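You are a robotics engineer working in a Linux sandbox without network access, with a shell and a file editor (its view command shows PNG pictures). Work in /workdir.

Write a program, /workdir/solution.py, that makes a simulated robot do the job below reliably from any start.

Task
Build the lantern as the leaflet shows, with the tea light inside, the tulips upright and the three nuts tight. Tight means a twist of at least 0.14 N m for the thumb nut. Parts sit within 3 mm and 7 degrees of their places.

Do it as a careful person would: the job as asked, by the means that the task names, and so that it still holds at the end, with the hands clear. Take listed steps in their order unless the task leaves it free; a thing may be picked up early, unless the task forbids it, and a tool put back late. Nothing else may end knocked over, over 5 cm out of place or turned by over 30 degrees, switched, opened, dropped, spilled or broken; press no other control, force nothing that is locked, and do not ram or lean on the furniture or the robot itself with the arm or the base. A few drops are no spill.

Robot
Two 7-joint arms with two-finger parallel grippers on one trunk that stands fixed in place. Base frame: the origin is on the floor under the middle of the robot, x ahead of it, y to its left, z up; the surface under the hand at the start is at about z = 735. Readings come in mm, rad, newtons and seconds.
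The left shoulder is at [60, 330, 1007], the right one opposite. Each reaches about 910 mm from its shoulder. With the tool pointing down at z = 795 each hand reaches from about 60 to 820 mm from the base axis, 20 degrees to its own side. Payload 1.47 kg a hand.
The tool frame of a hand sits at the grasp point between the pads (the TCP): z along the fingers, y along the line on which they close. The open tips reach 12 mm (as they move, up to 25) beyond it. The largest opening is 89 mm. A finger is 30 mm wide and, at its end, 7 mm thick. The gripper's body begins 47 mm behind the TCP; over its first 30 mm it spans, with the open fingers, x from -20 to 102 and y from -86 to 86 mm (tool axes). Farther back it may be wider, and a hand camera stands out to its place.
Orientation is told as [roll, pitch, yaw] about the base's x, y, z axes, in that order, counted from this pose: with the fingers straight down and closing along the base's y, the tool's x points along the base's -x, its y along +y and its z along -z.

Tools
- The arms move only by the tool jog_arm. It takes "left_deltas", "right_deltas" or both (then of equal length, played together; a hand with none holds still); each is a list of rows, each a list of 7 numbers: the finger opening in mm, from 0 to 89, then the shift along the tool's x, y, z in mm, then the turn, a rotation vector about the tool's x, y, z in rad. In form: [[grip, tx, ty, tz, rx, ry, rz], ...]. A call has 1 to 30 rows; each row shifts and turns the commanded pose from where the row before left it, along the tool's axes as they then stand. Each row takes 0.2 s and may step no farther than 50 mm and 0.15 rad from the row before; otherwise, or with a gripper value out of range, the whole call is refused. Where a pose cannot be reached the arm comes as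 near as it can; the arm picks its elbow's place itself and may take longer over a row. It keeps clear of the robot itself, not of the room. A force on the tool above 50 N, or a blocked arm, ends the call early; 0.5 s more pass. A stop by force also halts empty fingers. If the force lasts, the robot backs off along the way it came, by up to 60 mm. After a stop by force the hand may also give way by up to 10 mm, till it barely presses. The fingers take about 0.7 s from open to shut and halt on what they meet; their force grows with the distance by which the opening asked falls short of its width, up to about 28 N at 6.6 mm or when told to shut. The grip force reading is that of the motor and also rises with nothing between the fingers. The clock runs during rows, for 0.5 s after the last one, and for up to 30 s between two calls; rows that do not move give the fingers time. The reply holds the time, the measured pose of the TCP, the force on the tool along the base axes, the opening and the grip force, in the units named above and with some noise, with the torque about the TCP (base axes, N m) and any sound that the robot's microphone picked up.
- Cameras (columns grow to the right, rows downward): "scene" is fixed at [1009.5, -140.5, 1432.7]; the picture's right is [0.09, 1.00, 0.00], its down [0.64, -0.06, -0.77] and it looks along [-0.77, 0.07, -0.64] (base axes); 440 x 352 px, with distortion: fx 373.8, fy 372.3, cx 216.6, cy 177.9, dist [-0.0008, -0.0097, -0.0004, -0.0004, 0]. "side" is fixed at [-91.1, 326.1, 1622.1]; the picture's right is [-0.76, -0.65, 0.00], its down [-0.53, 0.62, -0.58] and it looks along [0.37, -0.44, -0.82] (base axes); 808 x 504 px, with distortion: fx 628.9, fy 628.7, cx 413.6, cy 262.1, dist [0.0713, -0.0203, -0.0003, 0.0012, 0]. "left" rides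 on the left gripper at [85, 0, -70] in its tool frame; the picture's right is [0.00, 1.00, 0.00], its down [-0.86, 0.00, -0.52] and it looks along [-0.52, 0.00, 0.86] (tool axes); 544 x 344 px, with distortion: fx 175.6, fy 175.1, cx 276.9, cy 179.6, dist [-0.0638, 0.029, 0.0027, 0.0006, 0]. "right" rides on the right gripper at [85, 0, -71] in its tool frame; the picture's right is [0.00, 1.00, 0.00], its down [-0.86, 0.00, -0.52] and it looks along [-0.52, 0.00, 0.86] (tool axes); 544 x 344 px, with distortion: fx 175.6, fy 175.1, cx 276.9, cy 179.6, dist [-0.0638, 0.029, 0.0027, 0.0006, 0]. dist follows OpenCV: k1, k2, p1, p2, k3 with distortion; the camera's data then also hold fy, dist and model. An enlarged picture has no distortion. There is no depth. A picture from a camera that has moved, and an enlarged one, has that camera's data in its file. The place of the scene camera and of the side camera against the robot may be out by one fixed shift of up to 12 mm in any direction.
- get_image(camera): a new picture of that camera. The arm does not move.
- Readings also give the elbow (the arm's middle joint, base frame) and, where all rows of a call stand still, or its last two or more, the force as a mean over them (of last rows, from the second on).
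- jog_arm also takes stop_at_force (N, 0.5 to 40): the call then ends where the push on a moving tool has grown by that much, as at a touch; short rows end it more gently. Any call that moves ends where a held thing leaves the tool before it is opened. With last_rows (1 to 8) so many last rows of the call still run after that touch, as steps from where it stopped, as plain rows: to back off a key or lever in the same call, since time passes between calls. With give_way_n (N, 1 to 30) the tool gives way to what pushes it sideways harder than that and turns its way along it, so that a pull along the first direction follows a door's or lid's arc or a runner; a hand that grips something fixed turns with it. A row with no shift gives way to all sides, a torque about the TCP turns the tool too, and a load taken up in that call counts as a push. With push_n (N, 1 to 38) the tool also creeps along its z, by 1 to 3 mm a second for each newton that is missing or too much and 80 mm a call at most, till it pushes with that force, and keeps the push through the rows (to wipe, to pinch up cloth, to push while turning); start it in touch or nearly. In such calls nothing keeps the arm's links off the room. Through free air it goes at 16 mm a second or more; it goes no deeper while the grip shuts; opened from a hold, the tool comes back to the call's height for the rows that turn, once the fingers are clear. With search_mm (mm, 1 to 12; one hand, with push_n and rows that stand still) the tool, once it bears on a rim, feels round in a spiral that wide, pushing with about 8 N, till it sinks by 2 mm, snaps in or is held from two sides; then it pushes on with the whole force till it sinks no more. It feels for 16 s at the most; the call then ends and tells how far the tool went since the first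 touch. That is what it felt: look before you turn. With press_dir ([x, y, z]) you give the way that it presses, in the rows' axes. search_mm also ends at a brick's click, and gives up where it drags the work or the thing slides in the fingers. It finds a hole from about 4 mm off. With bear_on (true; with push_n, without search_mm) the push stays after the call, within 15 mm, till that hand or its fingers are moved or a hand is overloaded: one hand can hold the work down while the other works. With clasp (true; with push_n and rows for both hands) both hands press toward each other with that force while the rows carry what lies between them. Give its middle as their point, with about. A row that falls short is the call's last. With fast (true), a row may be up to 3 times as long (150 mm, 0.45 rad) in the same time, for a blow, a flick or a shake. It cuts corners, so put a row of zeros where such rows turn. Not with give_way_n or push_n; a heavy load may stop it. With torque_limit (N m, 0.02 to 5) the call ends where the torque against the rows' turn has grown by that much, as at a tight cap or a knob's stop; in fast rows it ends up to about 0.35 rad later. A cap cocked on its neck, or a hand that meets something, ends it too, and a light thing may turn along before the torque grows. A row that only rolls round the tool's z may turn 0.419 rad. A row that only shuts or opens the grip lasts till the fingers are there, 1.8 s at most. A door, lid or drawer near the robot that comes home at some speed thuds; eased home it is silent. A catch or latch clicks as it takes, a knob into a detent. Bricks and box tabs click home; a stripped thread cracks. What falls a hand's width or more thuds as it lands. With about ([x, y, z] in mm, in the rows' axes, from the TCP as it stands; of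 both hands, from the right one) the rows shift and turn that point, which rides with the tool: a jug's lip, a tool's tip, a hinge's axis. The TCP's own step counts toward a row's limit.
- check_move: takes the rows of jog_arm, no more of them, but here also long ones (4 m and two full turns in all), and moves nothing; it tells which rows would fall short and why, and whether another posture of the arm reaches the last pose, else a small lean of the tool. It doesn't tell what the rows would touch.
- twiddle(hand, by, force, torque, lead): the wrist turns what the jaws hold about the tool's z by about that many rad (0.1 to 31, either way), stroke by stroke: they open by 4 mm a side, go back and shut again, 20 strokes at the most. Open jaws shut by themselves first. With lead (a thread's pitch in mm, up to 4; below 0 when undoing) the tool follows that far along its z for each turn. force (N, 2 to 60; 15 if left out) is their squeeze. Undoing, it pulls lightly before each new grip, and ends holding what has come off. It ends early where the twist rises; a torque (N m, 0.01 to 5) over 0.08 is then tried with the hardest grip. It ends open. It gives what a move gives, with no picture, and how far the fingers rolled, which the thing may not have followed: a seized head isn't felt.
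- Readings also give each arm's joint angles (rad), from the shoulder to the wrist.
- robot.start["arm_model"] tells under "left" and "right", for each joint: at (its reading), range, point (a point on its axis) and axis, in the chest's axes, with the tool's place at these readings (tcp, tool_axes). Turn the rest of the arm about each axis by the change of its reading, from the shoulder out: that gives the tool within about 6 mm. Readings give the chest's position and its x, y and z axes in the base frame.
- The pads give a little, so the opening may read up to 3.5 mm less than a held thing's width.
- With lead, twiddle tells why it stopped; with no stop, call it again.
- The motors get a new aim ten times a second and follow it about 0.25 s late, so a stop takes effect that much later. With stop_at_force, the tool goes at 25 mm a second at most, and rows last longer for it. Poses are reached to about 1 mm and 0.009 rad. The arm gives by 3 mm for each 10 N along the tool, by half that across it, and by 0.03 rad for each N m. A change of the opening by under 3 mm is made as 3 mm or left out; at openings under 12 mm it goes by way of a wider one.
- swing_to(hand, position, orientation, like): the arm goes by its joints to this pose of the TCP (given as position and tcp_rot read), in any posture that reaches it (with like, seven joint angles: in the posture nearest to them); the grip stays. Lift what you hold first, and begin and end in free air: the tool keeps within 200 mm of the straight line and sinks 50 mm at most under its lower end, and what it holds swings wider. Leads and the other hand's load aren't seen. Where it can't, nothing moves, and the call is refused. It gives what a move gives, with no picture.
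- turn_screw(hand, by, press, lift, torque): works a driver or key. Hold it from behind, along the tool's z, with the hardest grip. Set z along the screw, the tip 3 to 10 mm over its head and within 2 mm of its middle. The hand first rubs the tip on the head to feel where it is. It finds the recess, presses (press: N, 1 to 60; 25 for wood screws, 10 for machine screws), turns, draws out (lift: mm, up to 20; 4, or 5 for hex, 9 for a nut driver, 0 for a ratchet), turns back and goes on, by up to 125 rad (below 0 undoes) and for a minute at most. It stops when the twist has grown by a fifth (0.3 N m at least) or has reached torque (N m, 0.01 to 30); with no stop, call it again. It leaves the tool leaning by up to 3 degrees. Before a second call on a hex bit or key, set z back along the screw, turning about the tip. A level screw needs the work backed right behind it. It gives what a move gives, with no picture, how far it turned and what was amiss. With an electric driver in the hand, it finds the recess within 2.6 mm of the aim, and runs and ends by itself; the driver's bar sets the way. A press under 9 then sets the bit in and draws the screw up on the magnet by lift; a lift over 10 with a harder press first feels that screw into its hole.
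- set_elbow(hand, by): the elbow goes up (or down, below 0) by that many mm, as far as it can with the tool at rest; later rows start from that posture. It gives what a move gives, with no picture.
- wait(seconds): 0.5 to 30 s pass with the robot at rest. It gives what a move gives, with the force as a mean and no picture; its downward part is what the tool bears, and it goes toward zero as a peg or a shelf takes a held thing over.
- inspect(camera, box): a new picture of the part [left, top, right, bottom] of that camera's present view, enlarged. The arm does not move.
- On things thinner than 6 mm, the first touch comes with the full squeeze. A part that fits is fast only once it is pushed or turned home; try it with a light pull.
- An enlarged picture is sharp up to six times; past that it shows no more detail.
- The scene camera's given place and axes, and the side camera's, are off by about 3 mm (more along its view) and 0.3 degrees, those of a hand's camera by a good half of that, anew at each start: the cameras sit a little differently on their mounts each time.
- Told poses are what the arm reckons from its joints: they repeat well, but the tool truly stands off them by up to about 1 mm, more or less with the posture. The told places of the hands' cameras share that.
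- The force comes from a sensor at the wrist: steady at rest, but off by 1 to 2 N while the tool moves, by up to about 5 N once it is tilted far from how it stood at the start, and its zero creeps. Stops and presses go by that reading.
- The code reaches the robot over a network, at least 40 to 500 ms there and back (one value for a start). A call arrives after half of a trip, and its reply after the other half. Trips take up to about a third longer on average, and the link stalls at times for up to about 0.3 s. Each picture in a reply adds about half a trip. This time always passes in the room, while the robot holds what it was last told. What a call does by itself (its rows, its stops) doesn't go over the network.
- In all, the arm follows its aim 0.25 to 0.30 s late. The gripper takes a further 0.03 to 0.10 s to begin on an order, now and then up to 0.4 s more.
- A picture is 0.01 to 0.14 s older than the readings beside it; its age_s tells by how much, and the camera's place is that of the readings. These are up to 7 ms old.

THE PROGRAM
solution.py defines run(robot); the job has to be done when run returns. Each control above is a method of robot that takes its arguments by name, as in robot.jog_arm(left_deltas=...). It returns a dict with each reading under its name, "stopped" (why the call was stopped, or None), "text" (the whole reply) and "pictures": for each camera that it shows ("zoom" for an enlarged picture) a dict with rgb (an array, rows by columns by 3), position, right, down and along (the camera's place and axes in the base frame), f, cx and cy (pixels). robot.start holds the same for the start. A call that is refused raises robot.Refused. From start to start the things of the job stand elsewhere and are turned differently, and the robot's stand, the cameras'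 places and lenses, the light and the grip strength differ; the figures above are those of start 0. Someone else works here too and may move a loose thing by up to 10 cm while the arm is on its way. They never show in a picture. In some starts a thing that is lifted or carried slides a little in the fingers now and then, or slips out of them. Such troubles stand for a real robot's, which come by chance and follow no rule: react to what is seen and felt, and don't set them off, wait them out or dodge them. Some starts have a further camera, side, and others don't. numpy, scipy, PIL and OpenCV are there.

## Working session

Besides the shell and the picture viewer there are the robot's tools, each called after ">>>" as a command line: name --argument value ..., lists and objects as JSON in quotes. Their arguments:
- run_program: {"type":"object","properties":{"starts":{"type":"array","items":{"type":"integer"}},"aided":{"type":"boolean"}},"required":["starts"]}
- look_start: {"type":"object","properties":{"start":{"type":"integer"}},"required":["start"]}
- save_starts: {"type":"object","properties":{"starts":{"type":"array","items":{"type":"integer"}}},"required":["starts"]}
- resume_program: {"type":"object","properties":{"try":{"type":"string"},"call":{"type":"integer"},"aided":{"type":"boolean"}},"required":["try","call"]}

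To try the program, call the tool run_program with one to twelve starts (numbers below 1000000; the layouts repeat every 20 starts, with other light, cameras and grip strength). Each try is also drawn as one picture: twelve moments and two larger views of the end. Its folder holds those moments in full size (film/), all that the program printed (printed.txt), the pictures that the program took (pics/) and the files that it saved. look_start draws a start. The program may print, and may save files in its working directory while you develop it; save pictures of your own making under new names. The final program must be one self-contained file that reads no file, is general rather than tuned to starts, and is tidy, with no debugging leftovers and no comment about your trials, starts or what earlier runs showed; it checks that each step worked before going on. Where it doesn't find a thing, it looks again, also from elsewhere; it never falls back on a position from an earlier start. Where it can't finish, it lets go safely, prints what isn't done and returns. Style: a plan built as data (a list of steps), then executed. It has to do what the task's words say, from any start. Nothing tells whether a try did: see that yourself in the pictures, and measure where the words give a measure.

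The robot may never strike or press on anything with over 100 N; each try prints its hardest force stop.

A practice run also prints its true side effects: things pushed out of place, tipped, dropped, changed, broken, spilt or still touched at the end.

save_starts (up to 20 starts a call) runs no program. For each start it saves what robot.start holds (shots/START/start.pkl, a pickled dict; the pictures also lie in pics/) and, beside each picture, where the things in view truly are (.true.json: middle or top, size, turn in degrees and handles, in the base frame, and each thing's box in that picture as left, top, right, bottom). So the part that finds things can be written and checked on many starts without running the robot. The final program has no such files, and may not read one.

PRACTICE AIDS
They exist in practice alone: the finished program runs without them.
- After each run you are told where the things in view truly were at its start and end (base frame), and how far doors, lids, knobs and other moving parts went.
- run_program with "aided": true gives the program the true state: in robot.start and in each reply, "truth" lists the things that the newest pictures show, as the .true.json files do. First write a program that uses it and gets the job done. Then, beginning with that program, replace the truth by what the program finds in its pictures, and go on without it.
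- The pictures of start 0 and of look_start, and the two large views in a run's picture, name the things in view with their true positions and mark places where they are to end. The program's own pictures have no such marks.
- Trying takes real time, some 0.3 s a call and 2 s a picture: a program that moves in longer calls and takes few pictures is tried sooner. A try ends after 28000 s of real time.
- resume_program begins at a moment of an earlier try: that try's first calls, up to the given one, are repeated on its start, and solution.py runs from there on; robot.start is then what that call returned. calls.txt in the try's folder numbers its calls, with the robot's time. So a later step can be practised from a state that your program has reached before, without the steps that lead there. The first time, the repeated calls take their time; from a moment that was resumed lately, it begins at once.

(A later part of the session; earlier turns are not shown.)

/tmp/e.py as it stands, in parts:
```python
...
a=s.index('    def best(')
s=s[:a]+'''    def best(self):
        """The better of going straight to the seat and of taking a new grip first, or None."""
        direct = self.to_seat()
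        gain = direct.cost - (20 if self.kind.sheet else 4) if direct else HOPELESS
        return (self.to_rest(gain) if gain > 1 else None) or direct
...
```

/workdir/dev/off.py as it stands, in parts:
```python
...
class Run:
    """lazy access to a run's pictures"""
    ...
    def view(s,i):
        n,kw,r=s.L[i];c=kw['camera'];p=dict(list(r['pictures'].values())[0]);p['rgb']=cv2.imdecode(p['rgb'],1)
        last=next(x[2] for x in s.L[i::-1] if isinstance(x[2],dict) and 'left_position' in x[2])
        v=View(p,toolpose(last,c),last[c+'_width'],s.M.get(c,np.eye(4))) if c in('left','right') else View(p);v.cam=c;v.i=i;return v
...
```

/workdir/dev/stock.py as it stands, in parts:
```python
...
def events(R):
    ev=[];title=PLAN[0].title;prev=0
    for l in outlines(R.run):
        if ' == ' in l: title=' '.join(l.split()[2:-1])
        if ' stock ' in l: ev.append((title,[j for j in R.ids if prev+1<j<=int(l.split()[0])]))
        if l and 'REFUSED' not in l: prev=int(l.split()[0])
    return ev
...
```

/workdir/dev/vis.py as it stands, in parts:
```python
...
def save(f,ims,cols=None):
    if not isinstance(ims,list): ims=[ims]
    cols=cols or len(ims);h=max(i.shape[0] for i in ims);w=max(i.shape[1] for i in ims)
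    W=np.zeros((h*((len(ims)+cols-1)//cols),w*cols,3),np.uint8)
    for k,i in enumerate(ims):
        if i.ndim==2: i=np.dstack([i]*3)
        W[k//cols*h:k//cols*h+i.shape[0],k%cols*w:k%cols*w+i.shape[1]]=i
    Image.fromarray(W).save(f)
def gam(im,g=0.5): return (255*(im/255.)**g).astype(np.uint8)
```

```bash
cd /workdir; cat src/45_crew.py src/50_build.py src/60_plan.py
```

```text
# ---------------------------------------------------------- looking around

CALIBRATION = [(0, 0, 0, 150), (0, 0, 28, 170), (0, 0, 10, 260), (0, 30, 15, 170), (0, -20, 18, 220),
               (90, 0, 15, 150), (180, 0, 15, 150), (90, 0, 15, 280)]
STATIONS = [((30, -10, 400), (-25, -10, 0), 195), ((30, -260, 400), (-25, -260, 0), 195),
            ((130, -330, 340), (-40, -330, 0), 170), ((200, 230, 340), (-10, 230, 30), 150),
            ((30, 280, 400), (-25, 280, 0), 195), ((130, -60, 340), (-40, -60, 0), 170),
            ((250, 280, 270), (50, 280, 30), 110), ((90, 110, 330), (40, 60, 0), 150)]


class Crew:
    """The two hands, one at work and one parked, and what their cameras find out."""

    def __init__(self, robot):
        self.robot = robot
        self.hands = [Hand(robot, "left"), Hand(robot, "right")]
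        self.bench = Bench()
        self.hand, self.surveys, self.tried = None, 0, []

    def use(self, hand):
        """Makes room for a hand by parking the other."""
        if hand is not self.hand:
            self.park(self.hands[hand is self.hands[0]])
            self.hand = hand
        return hand

    def nearer(self, point):
        return min(self.hands, key=lambda hand: distance(hand.shoulder, point) - 120 * (hand is self.hand))

    def rise(self, hand):
        lack = self.bench.skyline + CRUISE - hand.aim[2, 3]
        if lack > 10:
            hand.move(raised(hand.aim, lack))

    def park(self, hand):
        self.rise(hand)
        y = self.bench.board[1, 3] + 390 * hand.side
        hand.swing(shift(380, y, self.bench.top + 380) @ pointing(hand.yaw))

    def survey(self, station):
        """A wide view from a station, which stands a little elsewhere each time round."""
        eye, point = apply(self.bench.board, station[:2])
        eye = eye + min(self.surveys, 1) * 30 * direction(137 * self.surveys)
        hand = self.use(self.nearer(point))
        hand.set_grip(WIDE_OPEN)
        hand.swing(shift(eye) @ pointing(180) @ shift(-hand.camera[:3, 3]))
        return hand.look(point, station[2])

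    def find_base(self, view):
        fits = []
        for outline in patches(view.masks["dark"]):
            spot = view.on_level(cv2.minEnclosingCircle(outline)[0], self.bench.top + PLATE) - PLATE * Z
            if likeness(outline, view.project(spot + rim(75, PLATE)[:, :3])) > 0.4:
                fits += sweep(view, BASE, [shift(spot) @ yaw for yaw in turned(120, 2)], PLATE * Z, 25, 1.0)
        if not fits:
            raise Trouble("the lantern's base is not to be seen")
        return refine([view], BASE, best(fits)[1], PLATE * Z, [3, 3, FIXED, FIXED, FIXED, 3])[1]

    def sight_rod(self, hand, point, yaw, lean, slant, away):
        pose = hand.viewpoint(point, pointing(yaw, lean), slant, away)
        if hand.posture(pose) is None:
            return None
        hand.swing(pose)
        view = hand.look(point, 10)
        fits = [refine([view], tip, sweep(view, tip, [shift(point)], 0 * Z, 9, 0.15)[0][1], 0 * Z,
                       [2, 2, 2] + [FIXED] * 3, reach=0.6) for tip in TIPS]
        score, found = best(fits)
        log('rod', round(score, 2), found[:3, 3] - point)
        return (view, view.on_level(view.project(found[:3, 3]), point[2])) if score > 0.3 else None

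    def calibrate(self, hand):
        """Learns how the hand's camera sits, and where the rods stand for this arm."""
        lantern, sightings = self.bench.lantern, []
        first = min(range(6), key=lambda k: distance(apply(lantern, rod_top(k)), hand.shoulder))
        tip = apply(lantern, rod_top(first))
        self.use(hand)
        for roll, *rest in CALIBRATION:
            sightings += filter(None, [self.sight_rod(hand, tip, hand.yaw + roll * hand.side, *rest)])
            tip = crossing(*zip(*sightings)) if sightings else tip
        if len(sightings) < 5:
            raise Trouble("the rods are not to be seen")
        hand.mount, tip = fit_mount(*zip(*sightings))
        if (tip[2] - self.bench.top > (SHORT_ROD + LONG_ROD) / 2) == first % 2:
            lantern, first = lantern @ turn(Z, 60), first - 1
        lantern = shift(tip - apply(lantern, rod_top(first))) @ lantern
        tops = [apply(lantern, rod_top(k)) for k in range(6)]
        found = [(top, self.sight_rod(hand, top, hand.yaw + 45 * hand.side, 0, 0, 150)) for top in tops]
        told, seen = np.array([(top, sighting[1]) for top, sighting in found if sighting]).swapaxes(0, 1)
        spin = np.mean([wrap(heading(a) - heading(b)) for a, b in zip(seen - seen.mean(0), told - told.mean(0))])
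        change = shift(seen.mean(0)) @ turn(Z, spin) @ shift(-told.mean(0))
        log('calib', hand.name, hand.mount[:3, 3], rotation_vector(hand.mount) * 1000, change @ lantern, np.linalg.norm(apply(change, told) - seen, axis=1))
        if len(seen) < 4 or abs(apply(change, told) - seen).max() > 1.0:
            raise Trouble("the rods do not stand as on the leaflet")
        hand.lantern = self.bench.lantern = change @ lantern
        self.bench.top = hand.lantern[2, 3]

    def get_ready(self, step):
        """Finds the board, the lantern's base and the parts."""
        bench = self.bench
        for hand in self.hands:
            with suppress(OutOfReach):
                hand.swing(shift(hand.pose[:3, 3]) @ pointing(hand.yaw))
        bench.find_board([View(self.robot.get_image(camera="scene")["pictures"]["scene"])])
        bench.lantern = self.find_base(self.survey(STATIONS[0]))
        for hand in sorted(self.hands, key=lambda hand: hand is not self.hand):
            self.calibrate(hand)
        self.take_stock()

    def tour(self, stations):
        """Views from those of the stations that can be reached, the working hand's first."""
        views = []
        for station in sorted(stations, key=lambda station: -self.hand.side * station[1][1]):
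            with suppress(OutOfReach):
                views.append(self.survey(station))
        return views

    def take_stock(self):
        """Looks the whole bench over afresh, and from more places if a part is missing."""
        bench, views = self.bench, self.tour(STATIONS[:5])
        if not bench.fitted and len(views) == 5:
            bench.find_board(views)
        bench.take_stock(views)
        if any(map(bench.lacks, KINDS)) or bench.refuted:
            bench.take_stock(views + self.tour(STATIONS[5:]))
        self.surveys += 1
        log('stock', [(p.kind.name[:4], p.merit, p.middle.round(), round(angle(p.pose[:3, 2], Z))) for p in self.bench.loose])

    def views_of(self, hand, part, spare):
        """Two pictures of a part, from either side."""
        height = self.bench.skyline + CRUISE - hand.camera[2, 3] - part.middle[2]
        height = max(height, 3.2 * part.kind.size, 110)
        bearing = heading(part.pose[:3, 0]) + 90 + 25 * wrap(len(self.bench.refuted), 3)
        toward = apply(hand.aim, hand.camera[:3, 3]) - part.middle
        bearing += 180 * (direction(bearing) @ toward < 0)
        return [hand.peer([part.middle + height * (Z + out * direction(bearing + side + veer))
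                           for out, veer in product((0.27, 0.12), (0, 45, -45))],
                          part.middle, part.kind.size * 0.8 + spare) for side in (0, 180)]

    def measure(self, part):
        """Takes a close look at a loose part; tells whether it is there."""
        for _ in range(3):
            expected = part.middle
            views = self.views_of(self.use(self.nearer(expected)), part, 20)
            if not self.bench.pinpoint(views, part):
                return False
            if distance(part.middle, expected) < 15:
                return True
        return False

    def find(self, kind):
        """Gives the loose parts of a kind one by one; then looks again, from elsewhere."""
        bench = self.bench
        for again in range(3):
            if again:
                self.take_stock()
            parts = [part for part in bench.loose if part.kind is kind]
            parts.sort(key=lambda part: (not bench.on_lantern(part), not part.upright,
                                         distance(part.middle, bench.lantern[:3, 3])))
            for part in filter(bench.loose.__contains__, parts):
                if self.measure(part):
                    bench.confirm(part)
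                    yield part
                else:
                    bench.loose.remove(part)
                    bench.refuted.append(part)

    def seen_at(self, kind, seat):
        """The part that shows at a seat, or None."""
        part = Part(kind, seat)
        views = self.views_of(self.hand, part, 8)
        edges = kind.edges[kind.edges[:, 2] > kind.height - 2] if kind.height > 70 else kind.edges
        freedom = [2, 2, 3, 1, 1, 5 if kind.period else FIXED]
        guesses = [raised(seat, up) @ turn(Z, yaw) for up in (0, 3, 6)
                   for yaw in ((0, 15, 30, -15) if kind is POST else (0,))]
        fits = [refine(views, edges, guess, kind.middle, freedom) for guess in guesses]
        score, pose = best([(fits[0][0] + 0.08, fits[0][1]), *fits])
        log('check', kind.name, score, fits[0][0], colour_share(views, kind, pose)[0], apply(pose, kind.middle) - part.middle, np.degrees(rotation_vector(pose @ inverse(seat))), true_offset(kind, seat), keep=(kind.name, seat))
        return Part(kind, pose) if score > 0.32 else None


# ---------------------------------------------------------------- the work

ATTEMPTS, HOME = 7, 1.8
TIGHT, PITCH = 0.2, 0.8


class Builder(Crew):
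    """Carries out the steps of the plan."""

    def pick(self, part, move):
        """Takes a part up, after a last look that it is still there."""
        hand, kind, width = self.use(move.hand), part.kind, move.hold.width
        part.pose, tool = move.origin, move.origin @ move.grip
        nearest = apply(inverse(tool), part.points)[:, 2].min()
        above = tool @ shift(0, 0, nearest - fingertip(width) - 18)
        hand.set_grip(move.opening)
        hand.swing(raised(above, max(0, self.bench.skyline + CRUISE - above[2, 3])))
        hand.move(above)
        view = hand.look(part.middle, kind.size + 6)
        score, pose = refine([view], kind.edges, part.pose, kind.middle, [2, 2, 0.2, FIXED, FIXED, 1])
        log('last look', score, pose[:3, 3] - part.pose[:3, 3], hand.name, tool, 'hold', kind.holds.index(move.hold), move.opening, 'cost', move.cost, keep=(kind.name, part.pose))
        if score < 0.2 or distance(apply(pose, kind.middle), part.middle) > 3:
            raise Trouble("it has been moved")
        if hand.feel(tool, 6, 5) and distance(hand.pose[:3, 3], tool[:3, 3]) > 4:
            raise Trouble("the fingers met something on their way down")
        if self.bench.headroom(apply(tool, gripper_points(width))) < 0.5:
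            hand.scrape_shut()
        else:
            hand.set_grip(0)
        log('grip', hand.opening, hand.force, (inverse(hand.pose) @ tool)[:3, 3])
        if abs(hand.opening - width) > min(4.5, 0.6 * width):
            raise Trouble("the fingers did not get hold of it")
        miss = inverse(hand.pose) @ tool
        miss = shift(miss[:3, 3] * (X + Z)) @ twist(rotation_vector(miss) * Y)
        hand.load = Load(part, move.hold, miss @ inverse(move.grip), hand.opening)
        self.bench.loose.remove(part)
        if not self.bench.on_lantern(part):
            self.bench.holders.append(part.holder)
        hand.move(raised(hand.aim, 25), pace=10)

    def look_in_hand(self, hand):
        """Sees how the held part sits in the fingers now."""
        load, kind = hand.load, hand.load.part.kind
        thought = hand.pose @ load.held
        view = hand.look(apply(thought, kind.middle), kind.size + (20 if kind.sheet else 10))
        score, pose = locate_held(view, kind, thought, load.hold)
        log('in hand', score, (inverse(hand.pose) @ pose - load.held)[:3, 3], np.degrees(rotation_vector(inverse(hand.pose) @ pose @ inverse(load.held))), hand.opening, true_offset(kind, thought), keep=(kind.name, load.held, kind.holds.index(load.hold)))
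        if kind.sheet and load.hold is kind.holds[0]:
            pose = raised(thought, -hand.above(pose))
        if score > 0.3:
            load.held = inverse(hand.pose) @ pose

    def bring(self, hand, goal):
        """Carries the held part to a place above its goal."""
        kind = hand.load.part.kind
        hand.move(hand.placing(self.bench.lifted(kind, hand.aim @ hand.load.held)))
        hand.swing(hand.placing(self.bench.lifted(kind, goal)))

    def lower(self, hand, goal, entry):
        """Lowers the held part home, feeling round wherever it catches."""
        self.look_in_hand(hand)
        hand.settle(hand.placing(raised(goal, entry + 5)))
        for _ in range(4):
            touched = hand.feel(raised(hand.aim, -hand.above(goal) - 4), 5, 2.5)
            log('lower', touched, (hand.pose @ hand.load.held)[:3, 3] - goal[:3, 3], hand.force)
            if hand.above(goal) > HOME:
                self.look_in_hand(hand)
            before = hand.above(goal)
            if before < HOME:
                return True
            stopped = hand.jog(hand.still(8), push_n=6, search_mm=4, press_dir=hand.downward)
            hand.aim = shift(hand.pose[:3, 3]) @ attitude(hand.placing(goal))
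            log('search', stopped, (hand.pose @ hand.load.held)[:3, 3] - goal[:3, 3], hand.force)
            if before - 1.5 < hand.above(goal) < min(entry - 30, hand.load.part.kind.bite):
                return True
        return False

    def let_go(self, hand):
        hand.load = None
        hand.set_grip(hand.opening + RELEASE_ROOM)
        hand.move(hand.aim @ shift(0, 0, -40), pace=15)
        self.rise(hand)
        hand.set_grip(WIDE_OPEN)

    def put_down(self, hand, goal):
        kind = hand.load.part.kind
        self.bring(hand, goal)
        hand.move(hand.placing(raised(goal, 15 + kind.bite)))
        hand.feel(hand.placing(raised(goal, -1)), 4, 3)
        log('rest', goal, 'tool', hand.pose, hand.above(goal))
        self.let_go(hand)
        self.bench.loose.append(Part(kind, goal))

    def fetch(self, step):
        """Takes up the step's part, first setting it down elsewhere if it lies awkwardly."""
        for _ in range(4):
            for part in self.find(step.kind):
                move = Planner(self.bench, self.hands, part, step.seat, self.tried).best()
                if move:
                    break
                log('no move')
            else:
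                raise Trouble(f"no {step.kind.name} is to be seen where the fingers can get at it")
            self.tried.append(move)
            self.pick(part, move)
            if move.fitting:
                return move
            self.put_down(move.hand, move.goal)
        raise Trouble("it does not come to lie well")

    def install(self, step):
        """Fetches a part, sets it in its place and looks that it sits there."""
        move = self.fetch(step)
        hand = move.hand
        entry = (hand.lantern @ step.seat)[2, 3] + step.entry - move.goal[2, 3]
        with self.mishaps(step):
            for _ in range(2):
                self.bring(hand, move.goal)
                if self.lower(hand, move.goal, entry):
                    break
            else:
                raise Trouble("it does not go down into its place")
            self.let_go(hand)
        self.bench.fitted.append(self.check(step))

    def tighten(self, step):
        """Runs a nut down its thread till the twist tells that it is tight."""
        place, hold = step.place(self.bench.lantern), step.kind.holds[0]
        nut = min(self.bench.fitted, key=lambda part: distance(part.middle, place))
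        hand = self.use(self.nearer(place))
        yaw = turn(Z, hand.yaw + 45 * hand.side)
        tool = raised(shift((hand.lantern @ step.seat)[:3, 3]) @ yaw @ hold.tool(), 1.5)
        hand.set_grip(hold.release)
        hand.swing(raised(tool, CRUISE))
        hand.settle(raised(tool, 25))
        for _ in range(7):
            if hand.feel(shift(tool[:3, 3]) @ pointing(hand.facing), 6, 5):
                raise Trouble("the fingers met something beside the nut")
            stopped = hand.twiddle(by=13, force=15, torque=TIGHT, lead=PITCH)
            log('twiddle', hand.pose, hand.pose[:3, 3] - tool[:3, 3], hand.opening, {k: v for k, v in hand.reading.items() if not k.startswith(('left_', 'right_', 'chest', 'truth', 'text', 'pict'))})
            if stopped and "torque" in stopped:
                self.let_go(hand)
                nut.pose = self.check(step).pose
                return
        raise Trouble("it does not get tight")

    def check(self, step):
        """The step's part as it is seen in its seat; one that sits askew counts as loose."""
        kind, seat = step.kind, self.hand.lantern @ step.seat
        part = self.seen_at(kind, seat)
        if part is None:
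            raise Trouble("it is not in its place")
        askew = np.degrees(np.linalg.norm(rotation_vector(part.pose @ inverse(seat))))
        if distance(part.middle, apply(seat, kind.middle)) > step.play or askew > 6:
            self.bench.loose.append(part)
            raise Trouble("it sits askew")
        return Part(kind, seat)

    def withdraw(self):
        """Puts back what the working hand holds, and takes the hand clear."""
        hand = self.hand
        with suppress(*self.faults):
            if hand.load:
                self.put_down(hand, hand.load.part.pose)
        with suppress(*self.faults):
            if hand.load:
                hand.feel(raised(hand.aim, TABLE - hand.aim[2, 3]), 4, 5)
        with suppress(*self.faults):
            self.let_go(hand)

    @property
    def faults(self):
        return Trouble, self.robot.Refused  #DEV
        return Trouble, self.robot.Refused, ValueError, IndexError, cv2.error

    @contextmanager
    def mishaps(self, step):
        try:
            yield
        except self.faults as fault:
            print(f"{step.title}: {fault}")
            log('TROUBLE', fault, self.hand.reading['stopped'], self.hand.pose)
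            self.robot.get_image(camera=self.hand.name)  #DEV
            if self.hand:
                self.withdraw()

    def carry_out(self, step):
        """Tries a step, looking round afresh after each failure; tells whether it is done."""
        self.tried = []
        for attempt in range(ATTEMPTS):
            log('==', step.title, round(self.hands[0].reading['clock'] if not self.hand else self.hand.reading['clock']))
            with self.mishaps(step):
                if attempt and step.action is Builder.install:
                    self.take_stock()
                step.action(self, step)
                return True
        return False

    def finish(self):
        """Takes both hands clear of the work."""
        with suppress(*self.faults):
            if self.hand:
                self.park(self.hand)


# ---------------------------------------------------------------- the plan

@dataclass(frozen=True, eq=False)
class Step:
    title: str
    action: Callable
    kind: Kind = None
    seat: np.ndarray = None  # in the lantern's frame
    entry: float = 0.0       # how far above the seat the part begins to engage
    play: float = 2.7        # how far from the seat the part may be seen afterwards

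    def place(self, lantern):
        return apply(lantern @ self.seat, self.kind.middle)


def corner(index, height):
    return turn(Z, 60 * index) @ shift(ROD_CIRCLE, 0, height) @ turn(Z, 30)


def side(index, height):
    """The side that follows a corner anticlockwise, seen from above."""
    return turn(Z, 60 * index + 30) @ shift(ROD_CIRCLE * np.sqrt(0.75), 0, height) @ turn(Z, 90)


INSTALL, TIGHTEN = Builder.install, Builder.tighten
SLOT, THREAD = POST_TOP - LEDGE, 5.5

PLAN = [
    Step("find the base and the parts", Builder.get_ready),
    Step("cup on the pedestal", INSTALL, CUP, shift(0, 0, PEDESTAL), 4),
    Step("tea light in the cup", INSTALL, TEA_LIGHT, shift(0, 0, PEDESTAL + 2), 10, 3.5),
    *[Step(f"post {k + 1}", INSTALL, POST, corner(k, PLATE), rod_top(k)[2] - PLATE)
      for k in range(6)],
    *[Step(f"blue panel {k + 1}", INSTALL, BLUE_PANEL, side(2 * k + 1, LEDGE), SLOT)
      for k in range(3)],
    *[Step(f"yellow panel {k + 1}", INSTALL, YELLOW_PANEL, side(2 * k, LEDGE), SLOT)
      for k in range(3)],
    Step("top ring", INSTALL, RING, shift(0, 0, POST_TOP), LONG_ROD - POST_TOP),
    *[Step(f"nut {k + 1} on its rod", INSTALL, NUT, corner(2 * k, RING_TOP + THREAD), 6.5, 4.0)
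      for k in range(3)],
    *[Step(f"nut {k + 1} tight", TIGHTEN, NUT, corner(2 * k, RING_TOP)) for k in range(3)],
    *[Step(f"nut {k + 1} still tight", TIGHTEN, NUT, corner(2 * k, RING_TOP)) for k in range(2)],
    Step("roof", INSTALL, ROOF, shift(0, 0, RING_TOP - 7), 8, 3.5),
]


def run(robot):
    builder = Builder(robot)
    undone = list(dropwhile(builder.carry_out, PLAN))
    builder.finish()
    if undone:
        print("Not done:", ", ".join(step.title for step in undone))
```

```bash
cd /workdir; ls runs; ls runs/015_start5 | head -30; cat dev/off.py dev/rec.py dev/drop.py dev/build.sh dev/show.sh dev/stock.py; cat /tmp/d.py
```

```text
002_start0
003_start1
004_start1
005_start0
006_start4
007_start0
007_start7
008_start10
009_start1
010_start1
011_start0
011_start10
011_start17
011_start4
012_start0
012_start17
012_start4
013_start1
013_start4
014_start0
014_start1
014_start10
014_start17
014_start4
014_start7
015_start2
015_start5
015_start8
calls.txt
film
film.png
keep.pkl
log.pkl
out.txt
pics
printed.txt
solution.py
states.pkl
import sys,pickle,json,glob,time; sys.path.insert(0,'/workdir/dev')
import sol
from sol import *
from vis import save,gam
np.set_printoptions(suppress=True,linewidth=200,precision=2)
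def loadlog(run):
    L=pickle.load(open(f'/workdir/runs/{run}/log.pkl','rb'))
    for n,kw,r in L:
        if isinstance(r,dict):
            for p in r.get('pictures',{}).values():
                if p['rgb'].ndim==1: p['rgb']=cv2.imdecode(p['rgb'],1)
    return L
def toolpose(r,n):
    return shift(r[n+'_position'])@twist(Rotation.from_euler('xyz',r[n+'_tcp_rot']).as_rotvec())@FINGERS_DOWN
def views(L,mounts={}):
    V={};last=L[0][2]
    for i,(n,kw,r) in enumerate(L):
        if not isinstance(r,dict): continue
        if 'left_position' in r: last=r
        if n in('inspect','get_image'):
            c=kw['camera'];p=list(r['pictures'].values())[0]
            V[i]=View(p,toolpose(last,c),last[c+'_width'],mounts.get(c,np.eye(4))) if c in('left','right') else View(p)
            V[i].cam=c
    return V
def draw(v,edges,pose,crop=True,n=400,g=0.6,size=400):
    im=gam(v.rgb,g);P,uv,nn=v.outline(edges,pose,n)
    if len(P)==0: return cv2.resize(im,(size,size*346//544))
    o=np.zeros(2);s=size/544
    if crop:
        lo,hi=uv.min(0),uv.max(0);c=(lo+hi)/2;h=(hi-lo).max()/2*1.15+4;o=c-h;s=size/(2*h)
        im=cv2.warpAffine(im,np.array([[s,0,-o[0]*s],[0,s,-o[1]*s]]),(size,size),flags=cv2.INTER_CUBIC)
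    else: im=cv2.warpAffine(im,np.array([[s,0,0],[0,s,0]]),(size,int(346*s)),flags=cv2.INTER_CUBIC)
    for u in (uv-o)*s:
        x,y=np.rint(u).astype(int)
        if 0<=y<im.shape[0] and 0<=x<im.shape[1]: im[y,x]=(255,0,255)
    return im
def pp(T):
    return f"{T[:3,3]} up{T[:2,2]*1000} yaw{heading(T[:3,0]):.2f}"
def flat(v,T,half,s,grid=0,g=.6):
    n=int(2*half*s);q=(np.arange(n)-(n-1)/2)/s
    A,B=np.meshgrid(q,q,indexing='ij');im=gam(v.sample(v.project(apply(T,np.stack([A,B,0*A],-1)))),g)
    if grid:
        o=im.copy()
        for k in range(-int(half/grid),int(half/grid)+1):
            j=int(round((n-1)/2+k*grid*s));col=(255,0,0) if k%5==0 else (0,255,255)
            cv2.line(o,(j,0),(j,n),col);cv2.line(o,(0,j),(n,j),col)
        im=cv2.addWeighted(im,.8,o,.2,0)
    return im
def rzmap(vs,poses,rs,zs,section=None,near=0):
    """edge energy for rims of scale r at height z"""
    sec=CIRCLE if section is None else section
    a,b=sec,np.roll(sec,-1,0);k=max(1,120//len(sec));f=((np.arange(k)+.5)/k)[:,None,None]
    q=(a+(b-a)*f).reshape(-1,2);t=np.tile(unit(b-a),(k,1));M=0
    R,Zz=np.meshgrid(rs,zs)
    for v,T in zip(vs,poses):
        g=cv2.GaussianBlur(v.rgb,(0,0),.7);gx,gy=(cv2.Scharr(g,cv2.CV_32F,k,1-k)/32 for k in(1,0))
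        P=apply(T,np.concatenate([R.reshape(-1,1,1)*q,np.broadcast_to(Zz.reshape(-1,1,1),(R.size,len(q),1))],-1))
        uv=v.project(P);d=unit(v.project(P+np.pad(t,[(0,0),(0,1)])@T[:3,:3].T*.1)-uv);uv=uv.astype(np.float32)
        sx,sy=(cv2.remap(m,uv[...,0],uv[...,1],cv2.INTER_LINEAR) for m in(gx,gy))
        e=np.linalg.norm(sx*d[...,1:]-sy*d[...,:1],axis=2)-np.linalg.norm(sx*d[...,:1]+sy*d[...,1:],axis=2)
        M=M+np.sqrt(np.sqrt(np.maximum(e,0)).mean(1)).reshape(R.shape)
    return M/len(vs)
def peaks(M,rs,zs,n=8):
    from scipy.ndimage import maximum_filter
    i,j=np.nonzero(M==maximum_filter(M,7));o=np.argsort(-M[i,j])[:n]
    return ' '.join(f"(r{rs[j[k]]:.1f} z{zs[i[k]]:.1f} {M[i[k],j[k]]:.2f})" for k in o)
def bundle(fn,par,groups,its=10,reach=1.0,fitmount=True,psig=1.0,tilt=1e-4,verbose=True,zsig=50):
    """groups: list of dict(views, pose, mount). par: dict name->value"""
    from scipy.spatial import cKDTree
    names=list(par);x=np.array([par[k] for k in names],float);x0=x.copy();n=len(x)
    for w in np.geomspace(reach,.35,its):
        E=fn(**dict(zip(names,x)));tree=cKDTree(E[:,:3])
        D=[]
        for k in range(n):
            for eps in(1e-6,-1e-6):
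                F=fn(**dict(zip(names,x+eps*np.eye(n)[k])))
                if F.shape==E.shape: break
            D.append((F[:,:3]-E[:,:3])/eps if F.shape==E.shape else 0*E[:,:3])
        D=np.array(D).reshape(n,len(E),3)
        N=n+12*len(groups);H=np.zeros((N,N));b=np.zeros(N);H[:n,:n]=np.eye(n)/psig**2;b[:n]=(x0-x)/psig**2;sc=[]
        for gi,g in enumerate(groups):
            o=n+12*gi;sg=np.r_[50,50,zsig,tilt,tilt,1,[1.5 if fitmount else 1e-5]*3,[.003 if fitmount else 1e-8]*3]
            H[o:o+12,o:o+12]+=np.diag(sg**-2.)
            if fitmount: b[o+6:o+12]-=np.r_[g['mount'][:3,3],rotation_vector(g['mount'])]/sg[6:]**2
            T=g['pose']
            for v in g['views']:
                v.pose=v.told@g['mount'];P,W,m,wt=edge_equations(v,E,T,w);sc.append(wt.sum())
                if not len(P): continue
                idx=tree.query(apply(inverse(T),P))[1];J=np.zeros((len(P),N))
                J[:,:n]=np.einsum('kij,ij->ik',D[:,idx],W@T[:3,:3]);J[:,o:o+3]=W;J[:,o+3:o+6]=np.cross(P-T[:3,3],W)
                J[:,o+6:o+9]=-W@v.pose[:3,:3];J[:,o+9:o+12]=-np.cross(P-v.eye,W)@v.pose[:3,:3]
                H+=J.T*wt@J/.05**2;b+=J.T*wt@m/.05**2
        d=np.linalg.solve(H,b);x+=d[:n]
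        for gi,g in enumerate(groups):
            e=d[n+12*gi:];g['pose']=shift(e[:3])@about(g['pose'][:3,3],twist(e[3:6]))@g['pose'];g['mount']=g['mount']@shift(e[6:9])@twist(e[9:12])
    if verbose:
        print({k:round(float(v),2) for k,v in zip(names,x)},'score',np.array(sc))
        for g in groups: print('  ',pp(g['pose']),'mount',g['mount'][:3,3],rotation_vector(g['mount'])*1000)
    return dict(zip(names,x))
NM={'candle cup':'cup','tea light':'tea light','corner post':'post','blue tulip panel':'blue panel','yellow tulip panel':'yellow panel','top ring':'ring','lantern roof':'roof'}
K={k.name:k for k in KINDS}
sol.log=lambda *a,**k:None
def outlines(run): return open(f'/workdir/runs/{run}/out.txt').read().split('\n')
def mounts(run):
    import re
    M={}
    for l in outlines(run):
        if ' calib ' in l:
            a,b=[np.array(x.split(),float) for x in re.findall(r'\[(.*?)\]',l)[:2]];M[l.split()[2]]=shift(a)@twist(b/1000)
    return M
def truth(L,i,name,p):
    c=[t for t in L[i][2].get('truth',[]) if NM.get(t['name'])==name]
    return min(c,key=lambda t:distance(t['centre'],p)) if c else dict(centre=p,tilt=0,yaw=0)
class _R: pass
def restore(run,title,L=None):
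    st=pickle.load(open(f'/workdir/runs/{run}/states.pkl','rb'))[title]
    s0=L[0][2] if L else loadlog(run)[0][2]
    r=_R();r.start=s0;r.get_image=lambda camera:s0
    B=Builder(r);d=st['bench']
    for k in('loose','fitted','refuted'): d[k]=[Part(K[n],p,m) for n,p,m in d.get(k,[])]
    d['holders']=[Part(K[h[0]],h[1]).holder if isinstance(h,tuple) else h for h in d['holders']]
    vars(B.bench).update(d)
    for h,(m,l) in zip(B.hands,st['hands']): h.mount,h.lantern=m,l
    return B
def keeps(run): return pickle.load(open(f'/workdir/runs/{run}/keep.pkl','rb'))
def ft(T): return f"{T[:3,3].round()} y{(heading(T[:3,1])-90)%360:.0f} l{angle(T[:3,2],-Z):.0f}"
def fp(T): return f"{T[:3,3].round(1)} t{angle(T[:3,2],Z):.1f}@{heading(T[:3,2]):.0f} y{heading(T[:3,0]):.1f}"
class Run:
    """lazy access to a run's pictures"""
    def __init__(s,run):
        s.run=run;s.L=pickle.load(open(f'/workdir/runs/{run}/log.pkl','rb'));s.M=mounts(run);s.K=keeps(run);s.ids=[i for i,x in enumerate(s.L) if x[0] in('inspect','get_image') and isinstance(x[2],dict)]
        for p in s.L[0][2]['pictures'].values():
            if p['rgb'].ndim==1: p['rgb']=cv2.imdecode(p['rgb'],1)
        try: s.M=dict(zip(('left','right'),[m for m,l in list(pickle.load(open(f'/workdir/runs/{run}/states.pkl','rb')).values())[0]['hands']]))
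        except Exception: pass
    def view(s,i):
        n,kw,r=s.L[i];c=kw['camera'];p=dict(list(r['pictures'].values())[0]);p['rgb']=cv2.imdecode(p['rgb'],1)
        last=next(x[2] for x in s.L[i::-1] if isinstance(x[2],dict) and 'left_position' in x[2])
        v=View(p,toolpose(last,c),last[c+'_width'],s.M.get(c,np.eye(4))) if c in('left','right') else View(p);v.cam=c;v.i=i;return v
    def last(s,i,n=1): return [s.view(j) for j in [j for j in s.ids if j<=i][-n:]]
    def kept(s,what,name=None): return [(i,k) for i,(w,k) in s.K.items() if w==what and (name is None or name in k[0])]
    def truth(s,i,name,p): return truth(s.L,i,name,p)
    def builder(s,title): return restore(s.run,title,s.L)


# ---- dev recorder
import pickle as _pk, time as _tm
_out=open('out.txt','w',buffering=1);_keep={}
def log(*a,keep=None):
    def f(x):
        if isinstance(x,np.ndarray):
            if x.shape==(4,4):
                if x[2,2]<-.3: return f"<{f(x[:3,3])} yaw{(heading(x[:3,1])-90)%360:.0f} lean{np.degrees(np.arcsin(x[2,0])):.0f}/{np.degrees(np.arcsin(x[2,1])):.0f}>"
                return f"<{f(x[:3,3])} tilt{angle(x[:3,2],Z):.1f}@{heading(x[:3,2]):.0f} yaw{heading(x[:3,0]):.1f}>"
            return '['+' '.join(f'{v:.1f}' for v in x.ravel())+']'
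        if isinstance(x,(list,tuple)): return '('+' '.join(map(f,x))+')'
        if isinstance(x,float): return f'{x:.2f}'
        return str(x)
    if keep is not None: _keep[len(_R.log)-1]=(a[0],keep)
    print(len(_R.log)-1,*map(f,a),file=_out)
class _Rec:
    def __init__(s,robot): s.r=robot; s.start=robot.start; s.Refused=robot.Refused; s.log=[('start',{},robot.start)]
    def __getattr__(s,n):
        f=getattr(s.r,n)
        def g(**kw):
            try: r=f(**kw)
            except s.Refused as e:
                s.log.append((n,kw,str(e))); log('REFUSED',n,e); raise
            q=dict(r);q['pictures']={k:dict(p,rgb=cv2.imencode('.png',p['rgb'])[1].ravel()) for k,p in r.get('pictures',{}).items()}
            s.log.append((n,kw,q))
            for k in r:
                if 'leant' in k: print('   !! call',len(s.log)-1,k,r[k])
                if 'leant' in k or 'sound' in k or 'heard' in k: log('!!',k,r[k])
            return r
        return g
_NM={'candle cup':'cup','tea light':'tea light','corner post':'post','blue tulip panel':'blue panel','yellow tulip panel':'yellow panel','top ring':'ring','lantern roof':'roof'}
def true_offset(kind,pose):
    m=apply(pose,kind.middle);c=[t for t in _R.log[-1][2].get('truth',[]) if _NM.get(t['name'])==kind.name and distance(t['centre'],m)<60]
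    if not c: return ''
    t=min(c,key=lambda t:distance(t['centre'],m));return ('true',t['centre']-m,t.get('tilt'))
def scene_zoom(robot,p):
    u,v=View(_R.log[3][2]['pictures']['scene'] if 'scene' in _R.log[3][2]['pictures'] else robot.get_image(camera='scene')['pictures']['scene']).project(p)
    robot.inspect(camera='scene',box=[int(u-37),int(v-30),int(u+37),int(v+30)])
_states={};_co=Builder.carry_out
def _carry(self,step):
    globals()['_B']=self;globals()['_step']=step
    if not self.hand: return _co(self,step)
    b=self.bench;d=dict(vars(b));d['holders']=list(d['holders'])
    for k in('loose','fitted','refuted'): d[k]=[(p.kind.name,p.pose,p.merit) for p in d[k]]
    _states[step.title]=dict(call=sum(isinstance(x[2],dict) for x in _R.log)-1,bench=d,hands=[(h.mount,h.lantern) for h in self.hands],hand=self.hand.name)
    _pk.dump(_states,open('states.pkl','wb'))
    return _co(self,step)
Builder.carry_out=_carry
_run=run
def run(robot):
    R=_Rec(robot); globals()['_R']=R
    try: _run(R)
    finally:
        log('cpu',_tm.process_time())
        _pk.dump(R.log,open('log.pkl','wb'));_pk.dump(_keep,open('keep.pkl','wb'))
# ---- dev: deliberate releases in mid-carry, to practise the recovery
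_rng=np.random.default_rng();_bring=Builder.bring;_dropped=set()
def _bring2(self,hand,goal):
    kind=hand.load.part.kind
    if _step.title in _dropped or not DROP(_step,_rng): return _bring(self,hand,goal)
    _dropped.add(_step.title)
    a=hand.placing(self.bench.lifted(kind,hand.aim@hand.load.held));hand.move(a)
    b=hand.placing(self.bench.lifted(kind,goal));f=_rng.uniform(.05,.85)
    c=shift(a[:3,3]+f*(b-a)[:3,3])@twist(np.clip(f*rotation_vector(b@inverse(a)),-.6,.6))@attitude(a)
    rows=hand.rows_to(c,35);load,hand.load=hand.load,None;hand.grip=min(89,load.width+25)
    for r in rows[-2:]: r[0]=hand.grip
    hand.jog(rows);log('INJECTED DROP',f,hand.pose)
    raise Trouble('injected drop')
Builder.bring=_bring2
#!/bin/bash
cd /workdir; cat src/*.py "$@" > solution.py; cat src/*.py > dev/sol.py; python3 -c "compile(open('solution.py').read(),'s','exec')"
#!/bin/bash
# show.sh RUN FROM_PATTERN TO_PATTERN [width]
awk "/== $2/{f=1} /== $3/{f=0} f" /workdir/runs/$1/out.txt | grep -v " stock \| rod " | sed 's/\.0\b//g' | cut -c1-${4:-170}
from off import *
def events(R):
    ev=[];title=PLAN[0].title;prev=0
    for l in outlines(R.run):
        if ' == ' in l: title=' '.join(l.split()[2:-1])
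        if ' stock ' in l: ev.append((title,[j for j in R.ids if prev+1<j<=int(l.split()[0])]))
        if l and 'REFUSED' not in l: prev=int(l.split()[0])
    return ev
def test(R,title,ids,show=False):
    b=R.builder(title).bench;b.loose=[];V=[R.view(i) for i in ids];t0=time.time();sup=b.take_stock(V)
    T={(t['name'],tuple(t['centre']),t['tilt']) for i in ids for t in R.L[i][2].get('truth',[])}
    ok=[];bad=[]
    for p in b.loose+b.fitted:
        m=[t for t in T if NM.get(t[0])==p.kind.name and distance(t[1],p.middle)<9]
        T-=set(m)
        if p in b.fitted: continue
        if m: ok.append(f'{p.kind.name[:2]}{p.merit*100:.0f}')
        else: bad.append(f'{p.kind.name} {p.merit:.2f} {p.middle.round()} {angle(p.pose[:3,2],Z):.0f}')
    print(R.run,ids[-1],title,len(ids),'views',round(time.time()-t0),'s',' '.join(ok),'\n  extra',bad,*(['\n  missed',T] if T else []))
    if show: print('  rejected',[f'{p.kind.name[:3]} {p.merit:.2f} {p.middle.round()}' for p in sorted(sup,key=lambda p:-p.merit) if all(q.kind is not p.kind or distance(p.middle,q.middle)>12 for q in b.loose)][:4])
    return b,V
if __name__=='__main__':
  for run in sys.argv[1:]:
    run,*k=run.split(':');R=Run(run);ev=events(R)
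    for j in k or [0]: test(R,*ev[int(j)],True)
DROP=lambda s,r: s.title in('post 2','post 5','blue panel 2','yellow panel 3','nut 1 on its rod')
```

```bash
cd /workdir
cat > /tmp/a.py <<'E'
from stock import *
R=Run('015_start5');ev=events(R)
print([(t,len(i)) for t,i in ev])
t,ids=ev[-1]
V=[R.view(i) for i in ids]
ims=[gam(v.rgb,.6) for v in V]
print([i.shape for i in ims])
ims=[cv2.resize(i,(544,344)) for i in ims]
while len(ims)%3: ims.append(0*ims[0])
save('/tmp/a.png',np.vstack([np.hstack(ims[k:k+3]) for k in range(0,len(ims),3)]))
E
cat dev/vis.py | head -20; timeout 300 dev/py /tmp/a.py; grep " stock " runs/015_start5/out.txt | head -1
```

```text
import json,numpy as np,cv2
from PIL import Image
import sys; sys.path.insert(0,'/workdir/dev')
from lib0 import project
def load(f):
    f=f.replace('.png','');c=json.load(open(f+'.json'))
    for k in('position','right','down','along'): c[k]=np.array(c[k])
    if 'dist' in c: c['dist']=np.array(c['dist'],float)
    c['rgb']=np.array(Image.open(f+'.png').convert('RGB'));return c
def ray(c,uv):
    uv=np.array(uv,float).reshape(-1,1,2)
    K=np.array([[c['f'],0,c['cx']],[0,c.get('fy',c['f']),c['cy']],[0,0,1]])
    xy=cv2.undistortPoints(uv,K,c.get('dist')).reshape(-1,2)
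    d=xy[:,:1]*c['right']+xy[:,1:]*c['down']+c['along'];return d/np.linalg.norm(d,axis=1,keepdims=True)
def onz(c,uv,z):
    d=ray(c,uv);return c['position']+d*((z-c['position'][2])/d[:,2:])
def tri(obs):
    A=0;b=0
    for c,uv in obs:
        d=ray(c,uv)[0];M=np.eye(3)-np.outer(d,d);A=A+M;b=b+M@c['position']
[('find the base and the parts', 5), ('tea light in the cup', 7), ('tea light in the cup', 8), ('post 2', 7), ('post 5', 8), ('post 5', 7), ('blue panel 2', 7), ('blue panel 3', 8), ('blue panel 3', 7), ('blue panel 3', 7), ('blue panel 3', 7), ('yellow panel 1', 7), ('yellow panel 3', 8), ('nut 1 on its rod', 8), ('nut 1 on its rod', 8), ('nut 1 on its rod', 8), ('nut 1 on its rod', 8), ('nut 1 on its rod', 8), ('nut 1 on its rod', 7), ('nut 1 on its rod', 8), ('nut 1 on its rod', 8), ('nut 1 on its rod', 7), ('nut 1 on its rod', 7), ('nut 1 on its rod', 8), ('nut 1 on its rod', 7), ('nut 1 on its rod', 8), ('nut 1 on its rod', 7), ('nut 1 on its rod', 7), ('nut 1 on its rod', 8), ('nut 1 on its rod', 7), ('nut 1 on its rod', 7), ('nut 1 on its rod', 7), ('nut 1 on its rod', 7)]
[(346, 544, 3), (346, 544, 3), (346, 544, 3), (346, 544, 3), (346, 544, 3), (346, 544, 3), (346, 544, 3)]
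116 stock ((roof 0.80 [555.0 -286.0 769.0] 0) (nut 0.67 [460.0 -306.0 752.0] 1) (ring 0.67 [580.0 -146.0 750.0] 0) (yell 0.44 [456.0 378.0 787.0] 1) (cup 0.39 [378.0 -59.0 754.0] 180) (yell 0.37 [626.0 378.0 786.0] 2) (post 0.35 [600.0 178.0 789.0] 1) (nut 0.32 [396.0 -382.0 740.0] 1) (post 0.31 [515.0 179.0 788.0] 0) (yell 0.31 [522.0 300.0 783.0] 2) (post 0.29 [620.0 229.0 789.0] 0) (post 0.29 [450.0 229.0 788.0] 0) (post 0.29 [430.0 179.0 788.0] 0) (post 0.25 [535.0 229.0 788.0] 0) (blue 0.25 [542.0 377.0 783.0] 3) (blue 0.35 [605.0 298.0 784.0] 177) (blue 0.32 [435.0 298.0 790.0] 175) (nut 0.22 [506.0 -381.0 741.0] 179) (tea  0.09 [361.0 126.0 761.0] 148))
```

View /tmp/a.png

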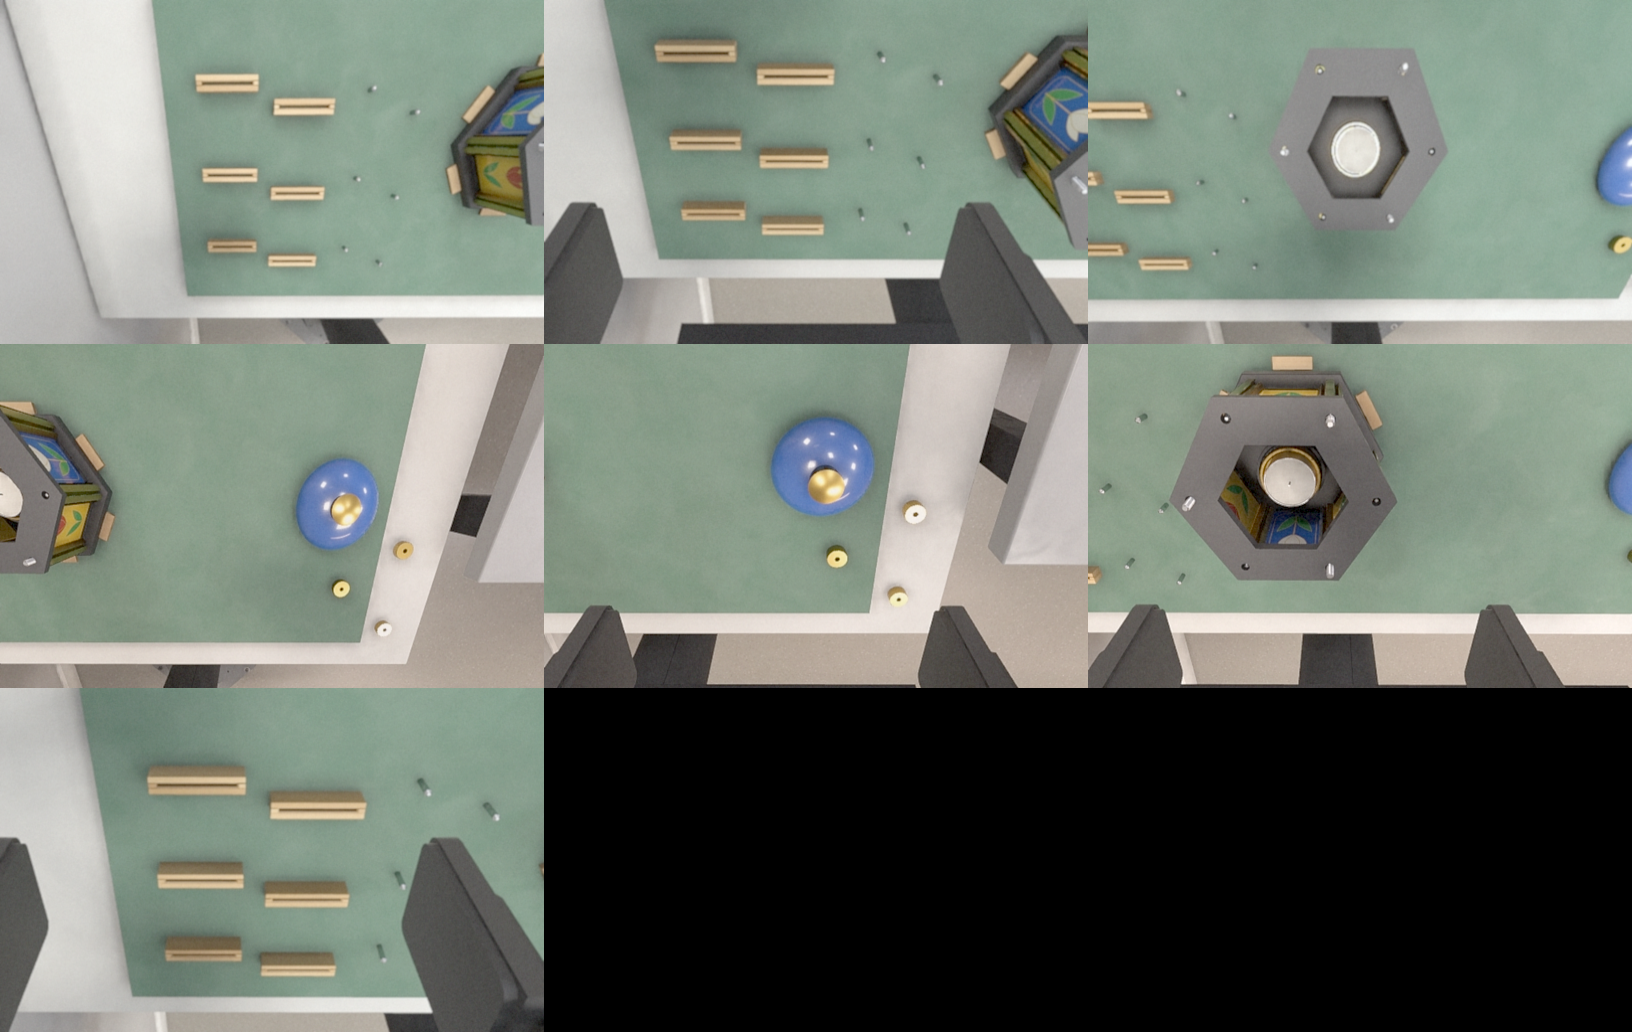

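```bash
cd /workdir; grep " stock " runs/015_start5/out.txt | sed 's/\.0\b//g' | awk '{printf "%s: ", $1; s=$0; while (match(s,/\(nut [^)]*\)/)) {printf "%s", substr(s,RSTART,RLENGTH); s=substr(s,RSTART+RLENGTH)}; print ""}' | head -20; dev/show.sh 015_start5 "nut 1" "zzz" | head -20
```

```text
116: (nut 0.67 [460 -306 752] 1)(nut 0.32 [396 -382 740] 1)(nut 0.22 [506 -381 741] 179)
267: (nut 0.20 [538 229 757] 90)(nut 0.15 [552 -291 757] 28)
323: (nut 0.12 [559 -286 756] 28)
449: (nut 0.18 [539 231 759] 91)(nut 0.14 [555 -289 758] 27)
579: (nut 0.12 [551 -286 756] 32)
640: (nut 0.21 [555 -283 771] 17)
802: 
887: (nut 0.15 [550 -285 755] 31)
946: (nut 0.13 [554 -288 755] 1)
996: (nut 0.12 [550 -287 756] 31)
1046: (nut 0.19 [555 -283 772] 165)(nut 0.12 [530 -289 756] 64)
1156: (nut 0.24 [559 -290 771] 165)(nut 0.09 [535 -300 755] 30)
1284: (nut 0.09 [551 -285 752] 27)
1407: (nut 0.11 [557 -291 758] 27)
1447: (nut 0.08 [559 22 798] 86)
1491: (nut 0.20 [559 -283 773] 165)
1531: 
1565: 
1600: (nut 0.12 [555 -283 772] 164)
1640: (nut 0.12 [546 20 770] 65)
1374 measure nut 0.27 0.99 <[561.7 -279.2 778] tilt86.2@-135 yaw-45> moved [6.4 1.3 26.3] 
1414 measure nut 0.22 0.99 <[561.4 -288.9 774.8] tilt51@129 yaw-89.2> moved [1.3 6.1 21] 
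1453 measure nut 0.40 0.17 <[552.5 9.1 830.4] tilt72.5@60 yaw-17.9> moved [-3.4 -7.5 34.6] 
1453 TROUBLE no nut is to be seen where the fingers can get at it None <[466.1 16.1 920] yaw150 lean0/0>
1498 measure nut 0.23 0.99 <[559.1 -285.7 771.2] tilt17.5@140 yaw133.5> moved [-0.9 -1.4 3.9] 
1565 TROUBLE no nut is to be seen where the fingers can get at it None <[670.1 337.4 944.9] yaw180 lean-0/0>
1607 measure nut 0.23 0.98 <[558.5 -286.3 768] tilt20.2@125 yaw80.1> moved [2.5 -1.4 2.1] 
1646 measure nut 0.43 0.28 <[550.5 -5.2 776.3] tilt80.1@60 yaw-28.6> moved [8 -20.2 7.4] 
1680 TROUBLE no nut is to be seen where the fingers can get at it None <[676.6 312 945.1] yaw180 lean0/-0>
1780 TROUBLE no nut is to be seen where the fingers can get at it None <[700.4 301.5 945.3] yaw180 lean0/0>
1880 TROUBLE no nut is to be seen where the fingers can get at it None <[723.4 313.3 945.5] yaw180 lean-0/0>
1980 TROUBLE no nut is to be seen where the fingers can get at it None <[728.5 337.8 945.7] yaw180 lean0/0>
2084 measure nut 0.27 0.99 <[554.2 -285.2 768.3] tilt14.3@57 yaw149.7> moved [-2.7 5.1 1.2] 
2084 TROUBLE no nut is to be seen where the fingers can get at it None <[466.3 -346.4 920.2] yaw180 lean0/-0>
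2089 cpu 1920.29
```

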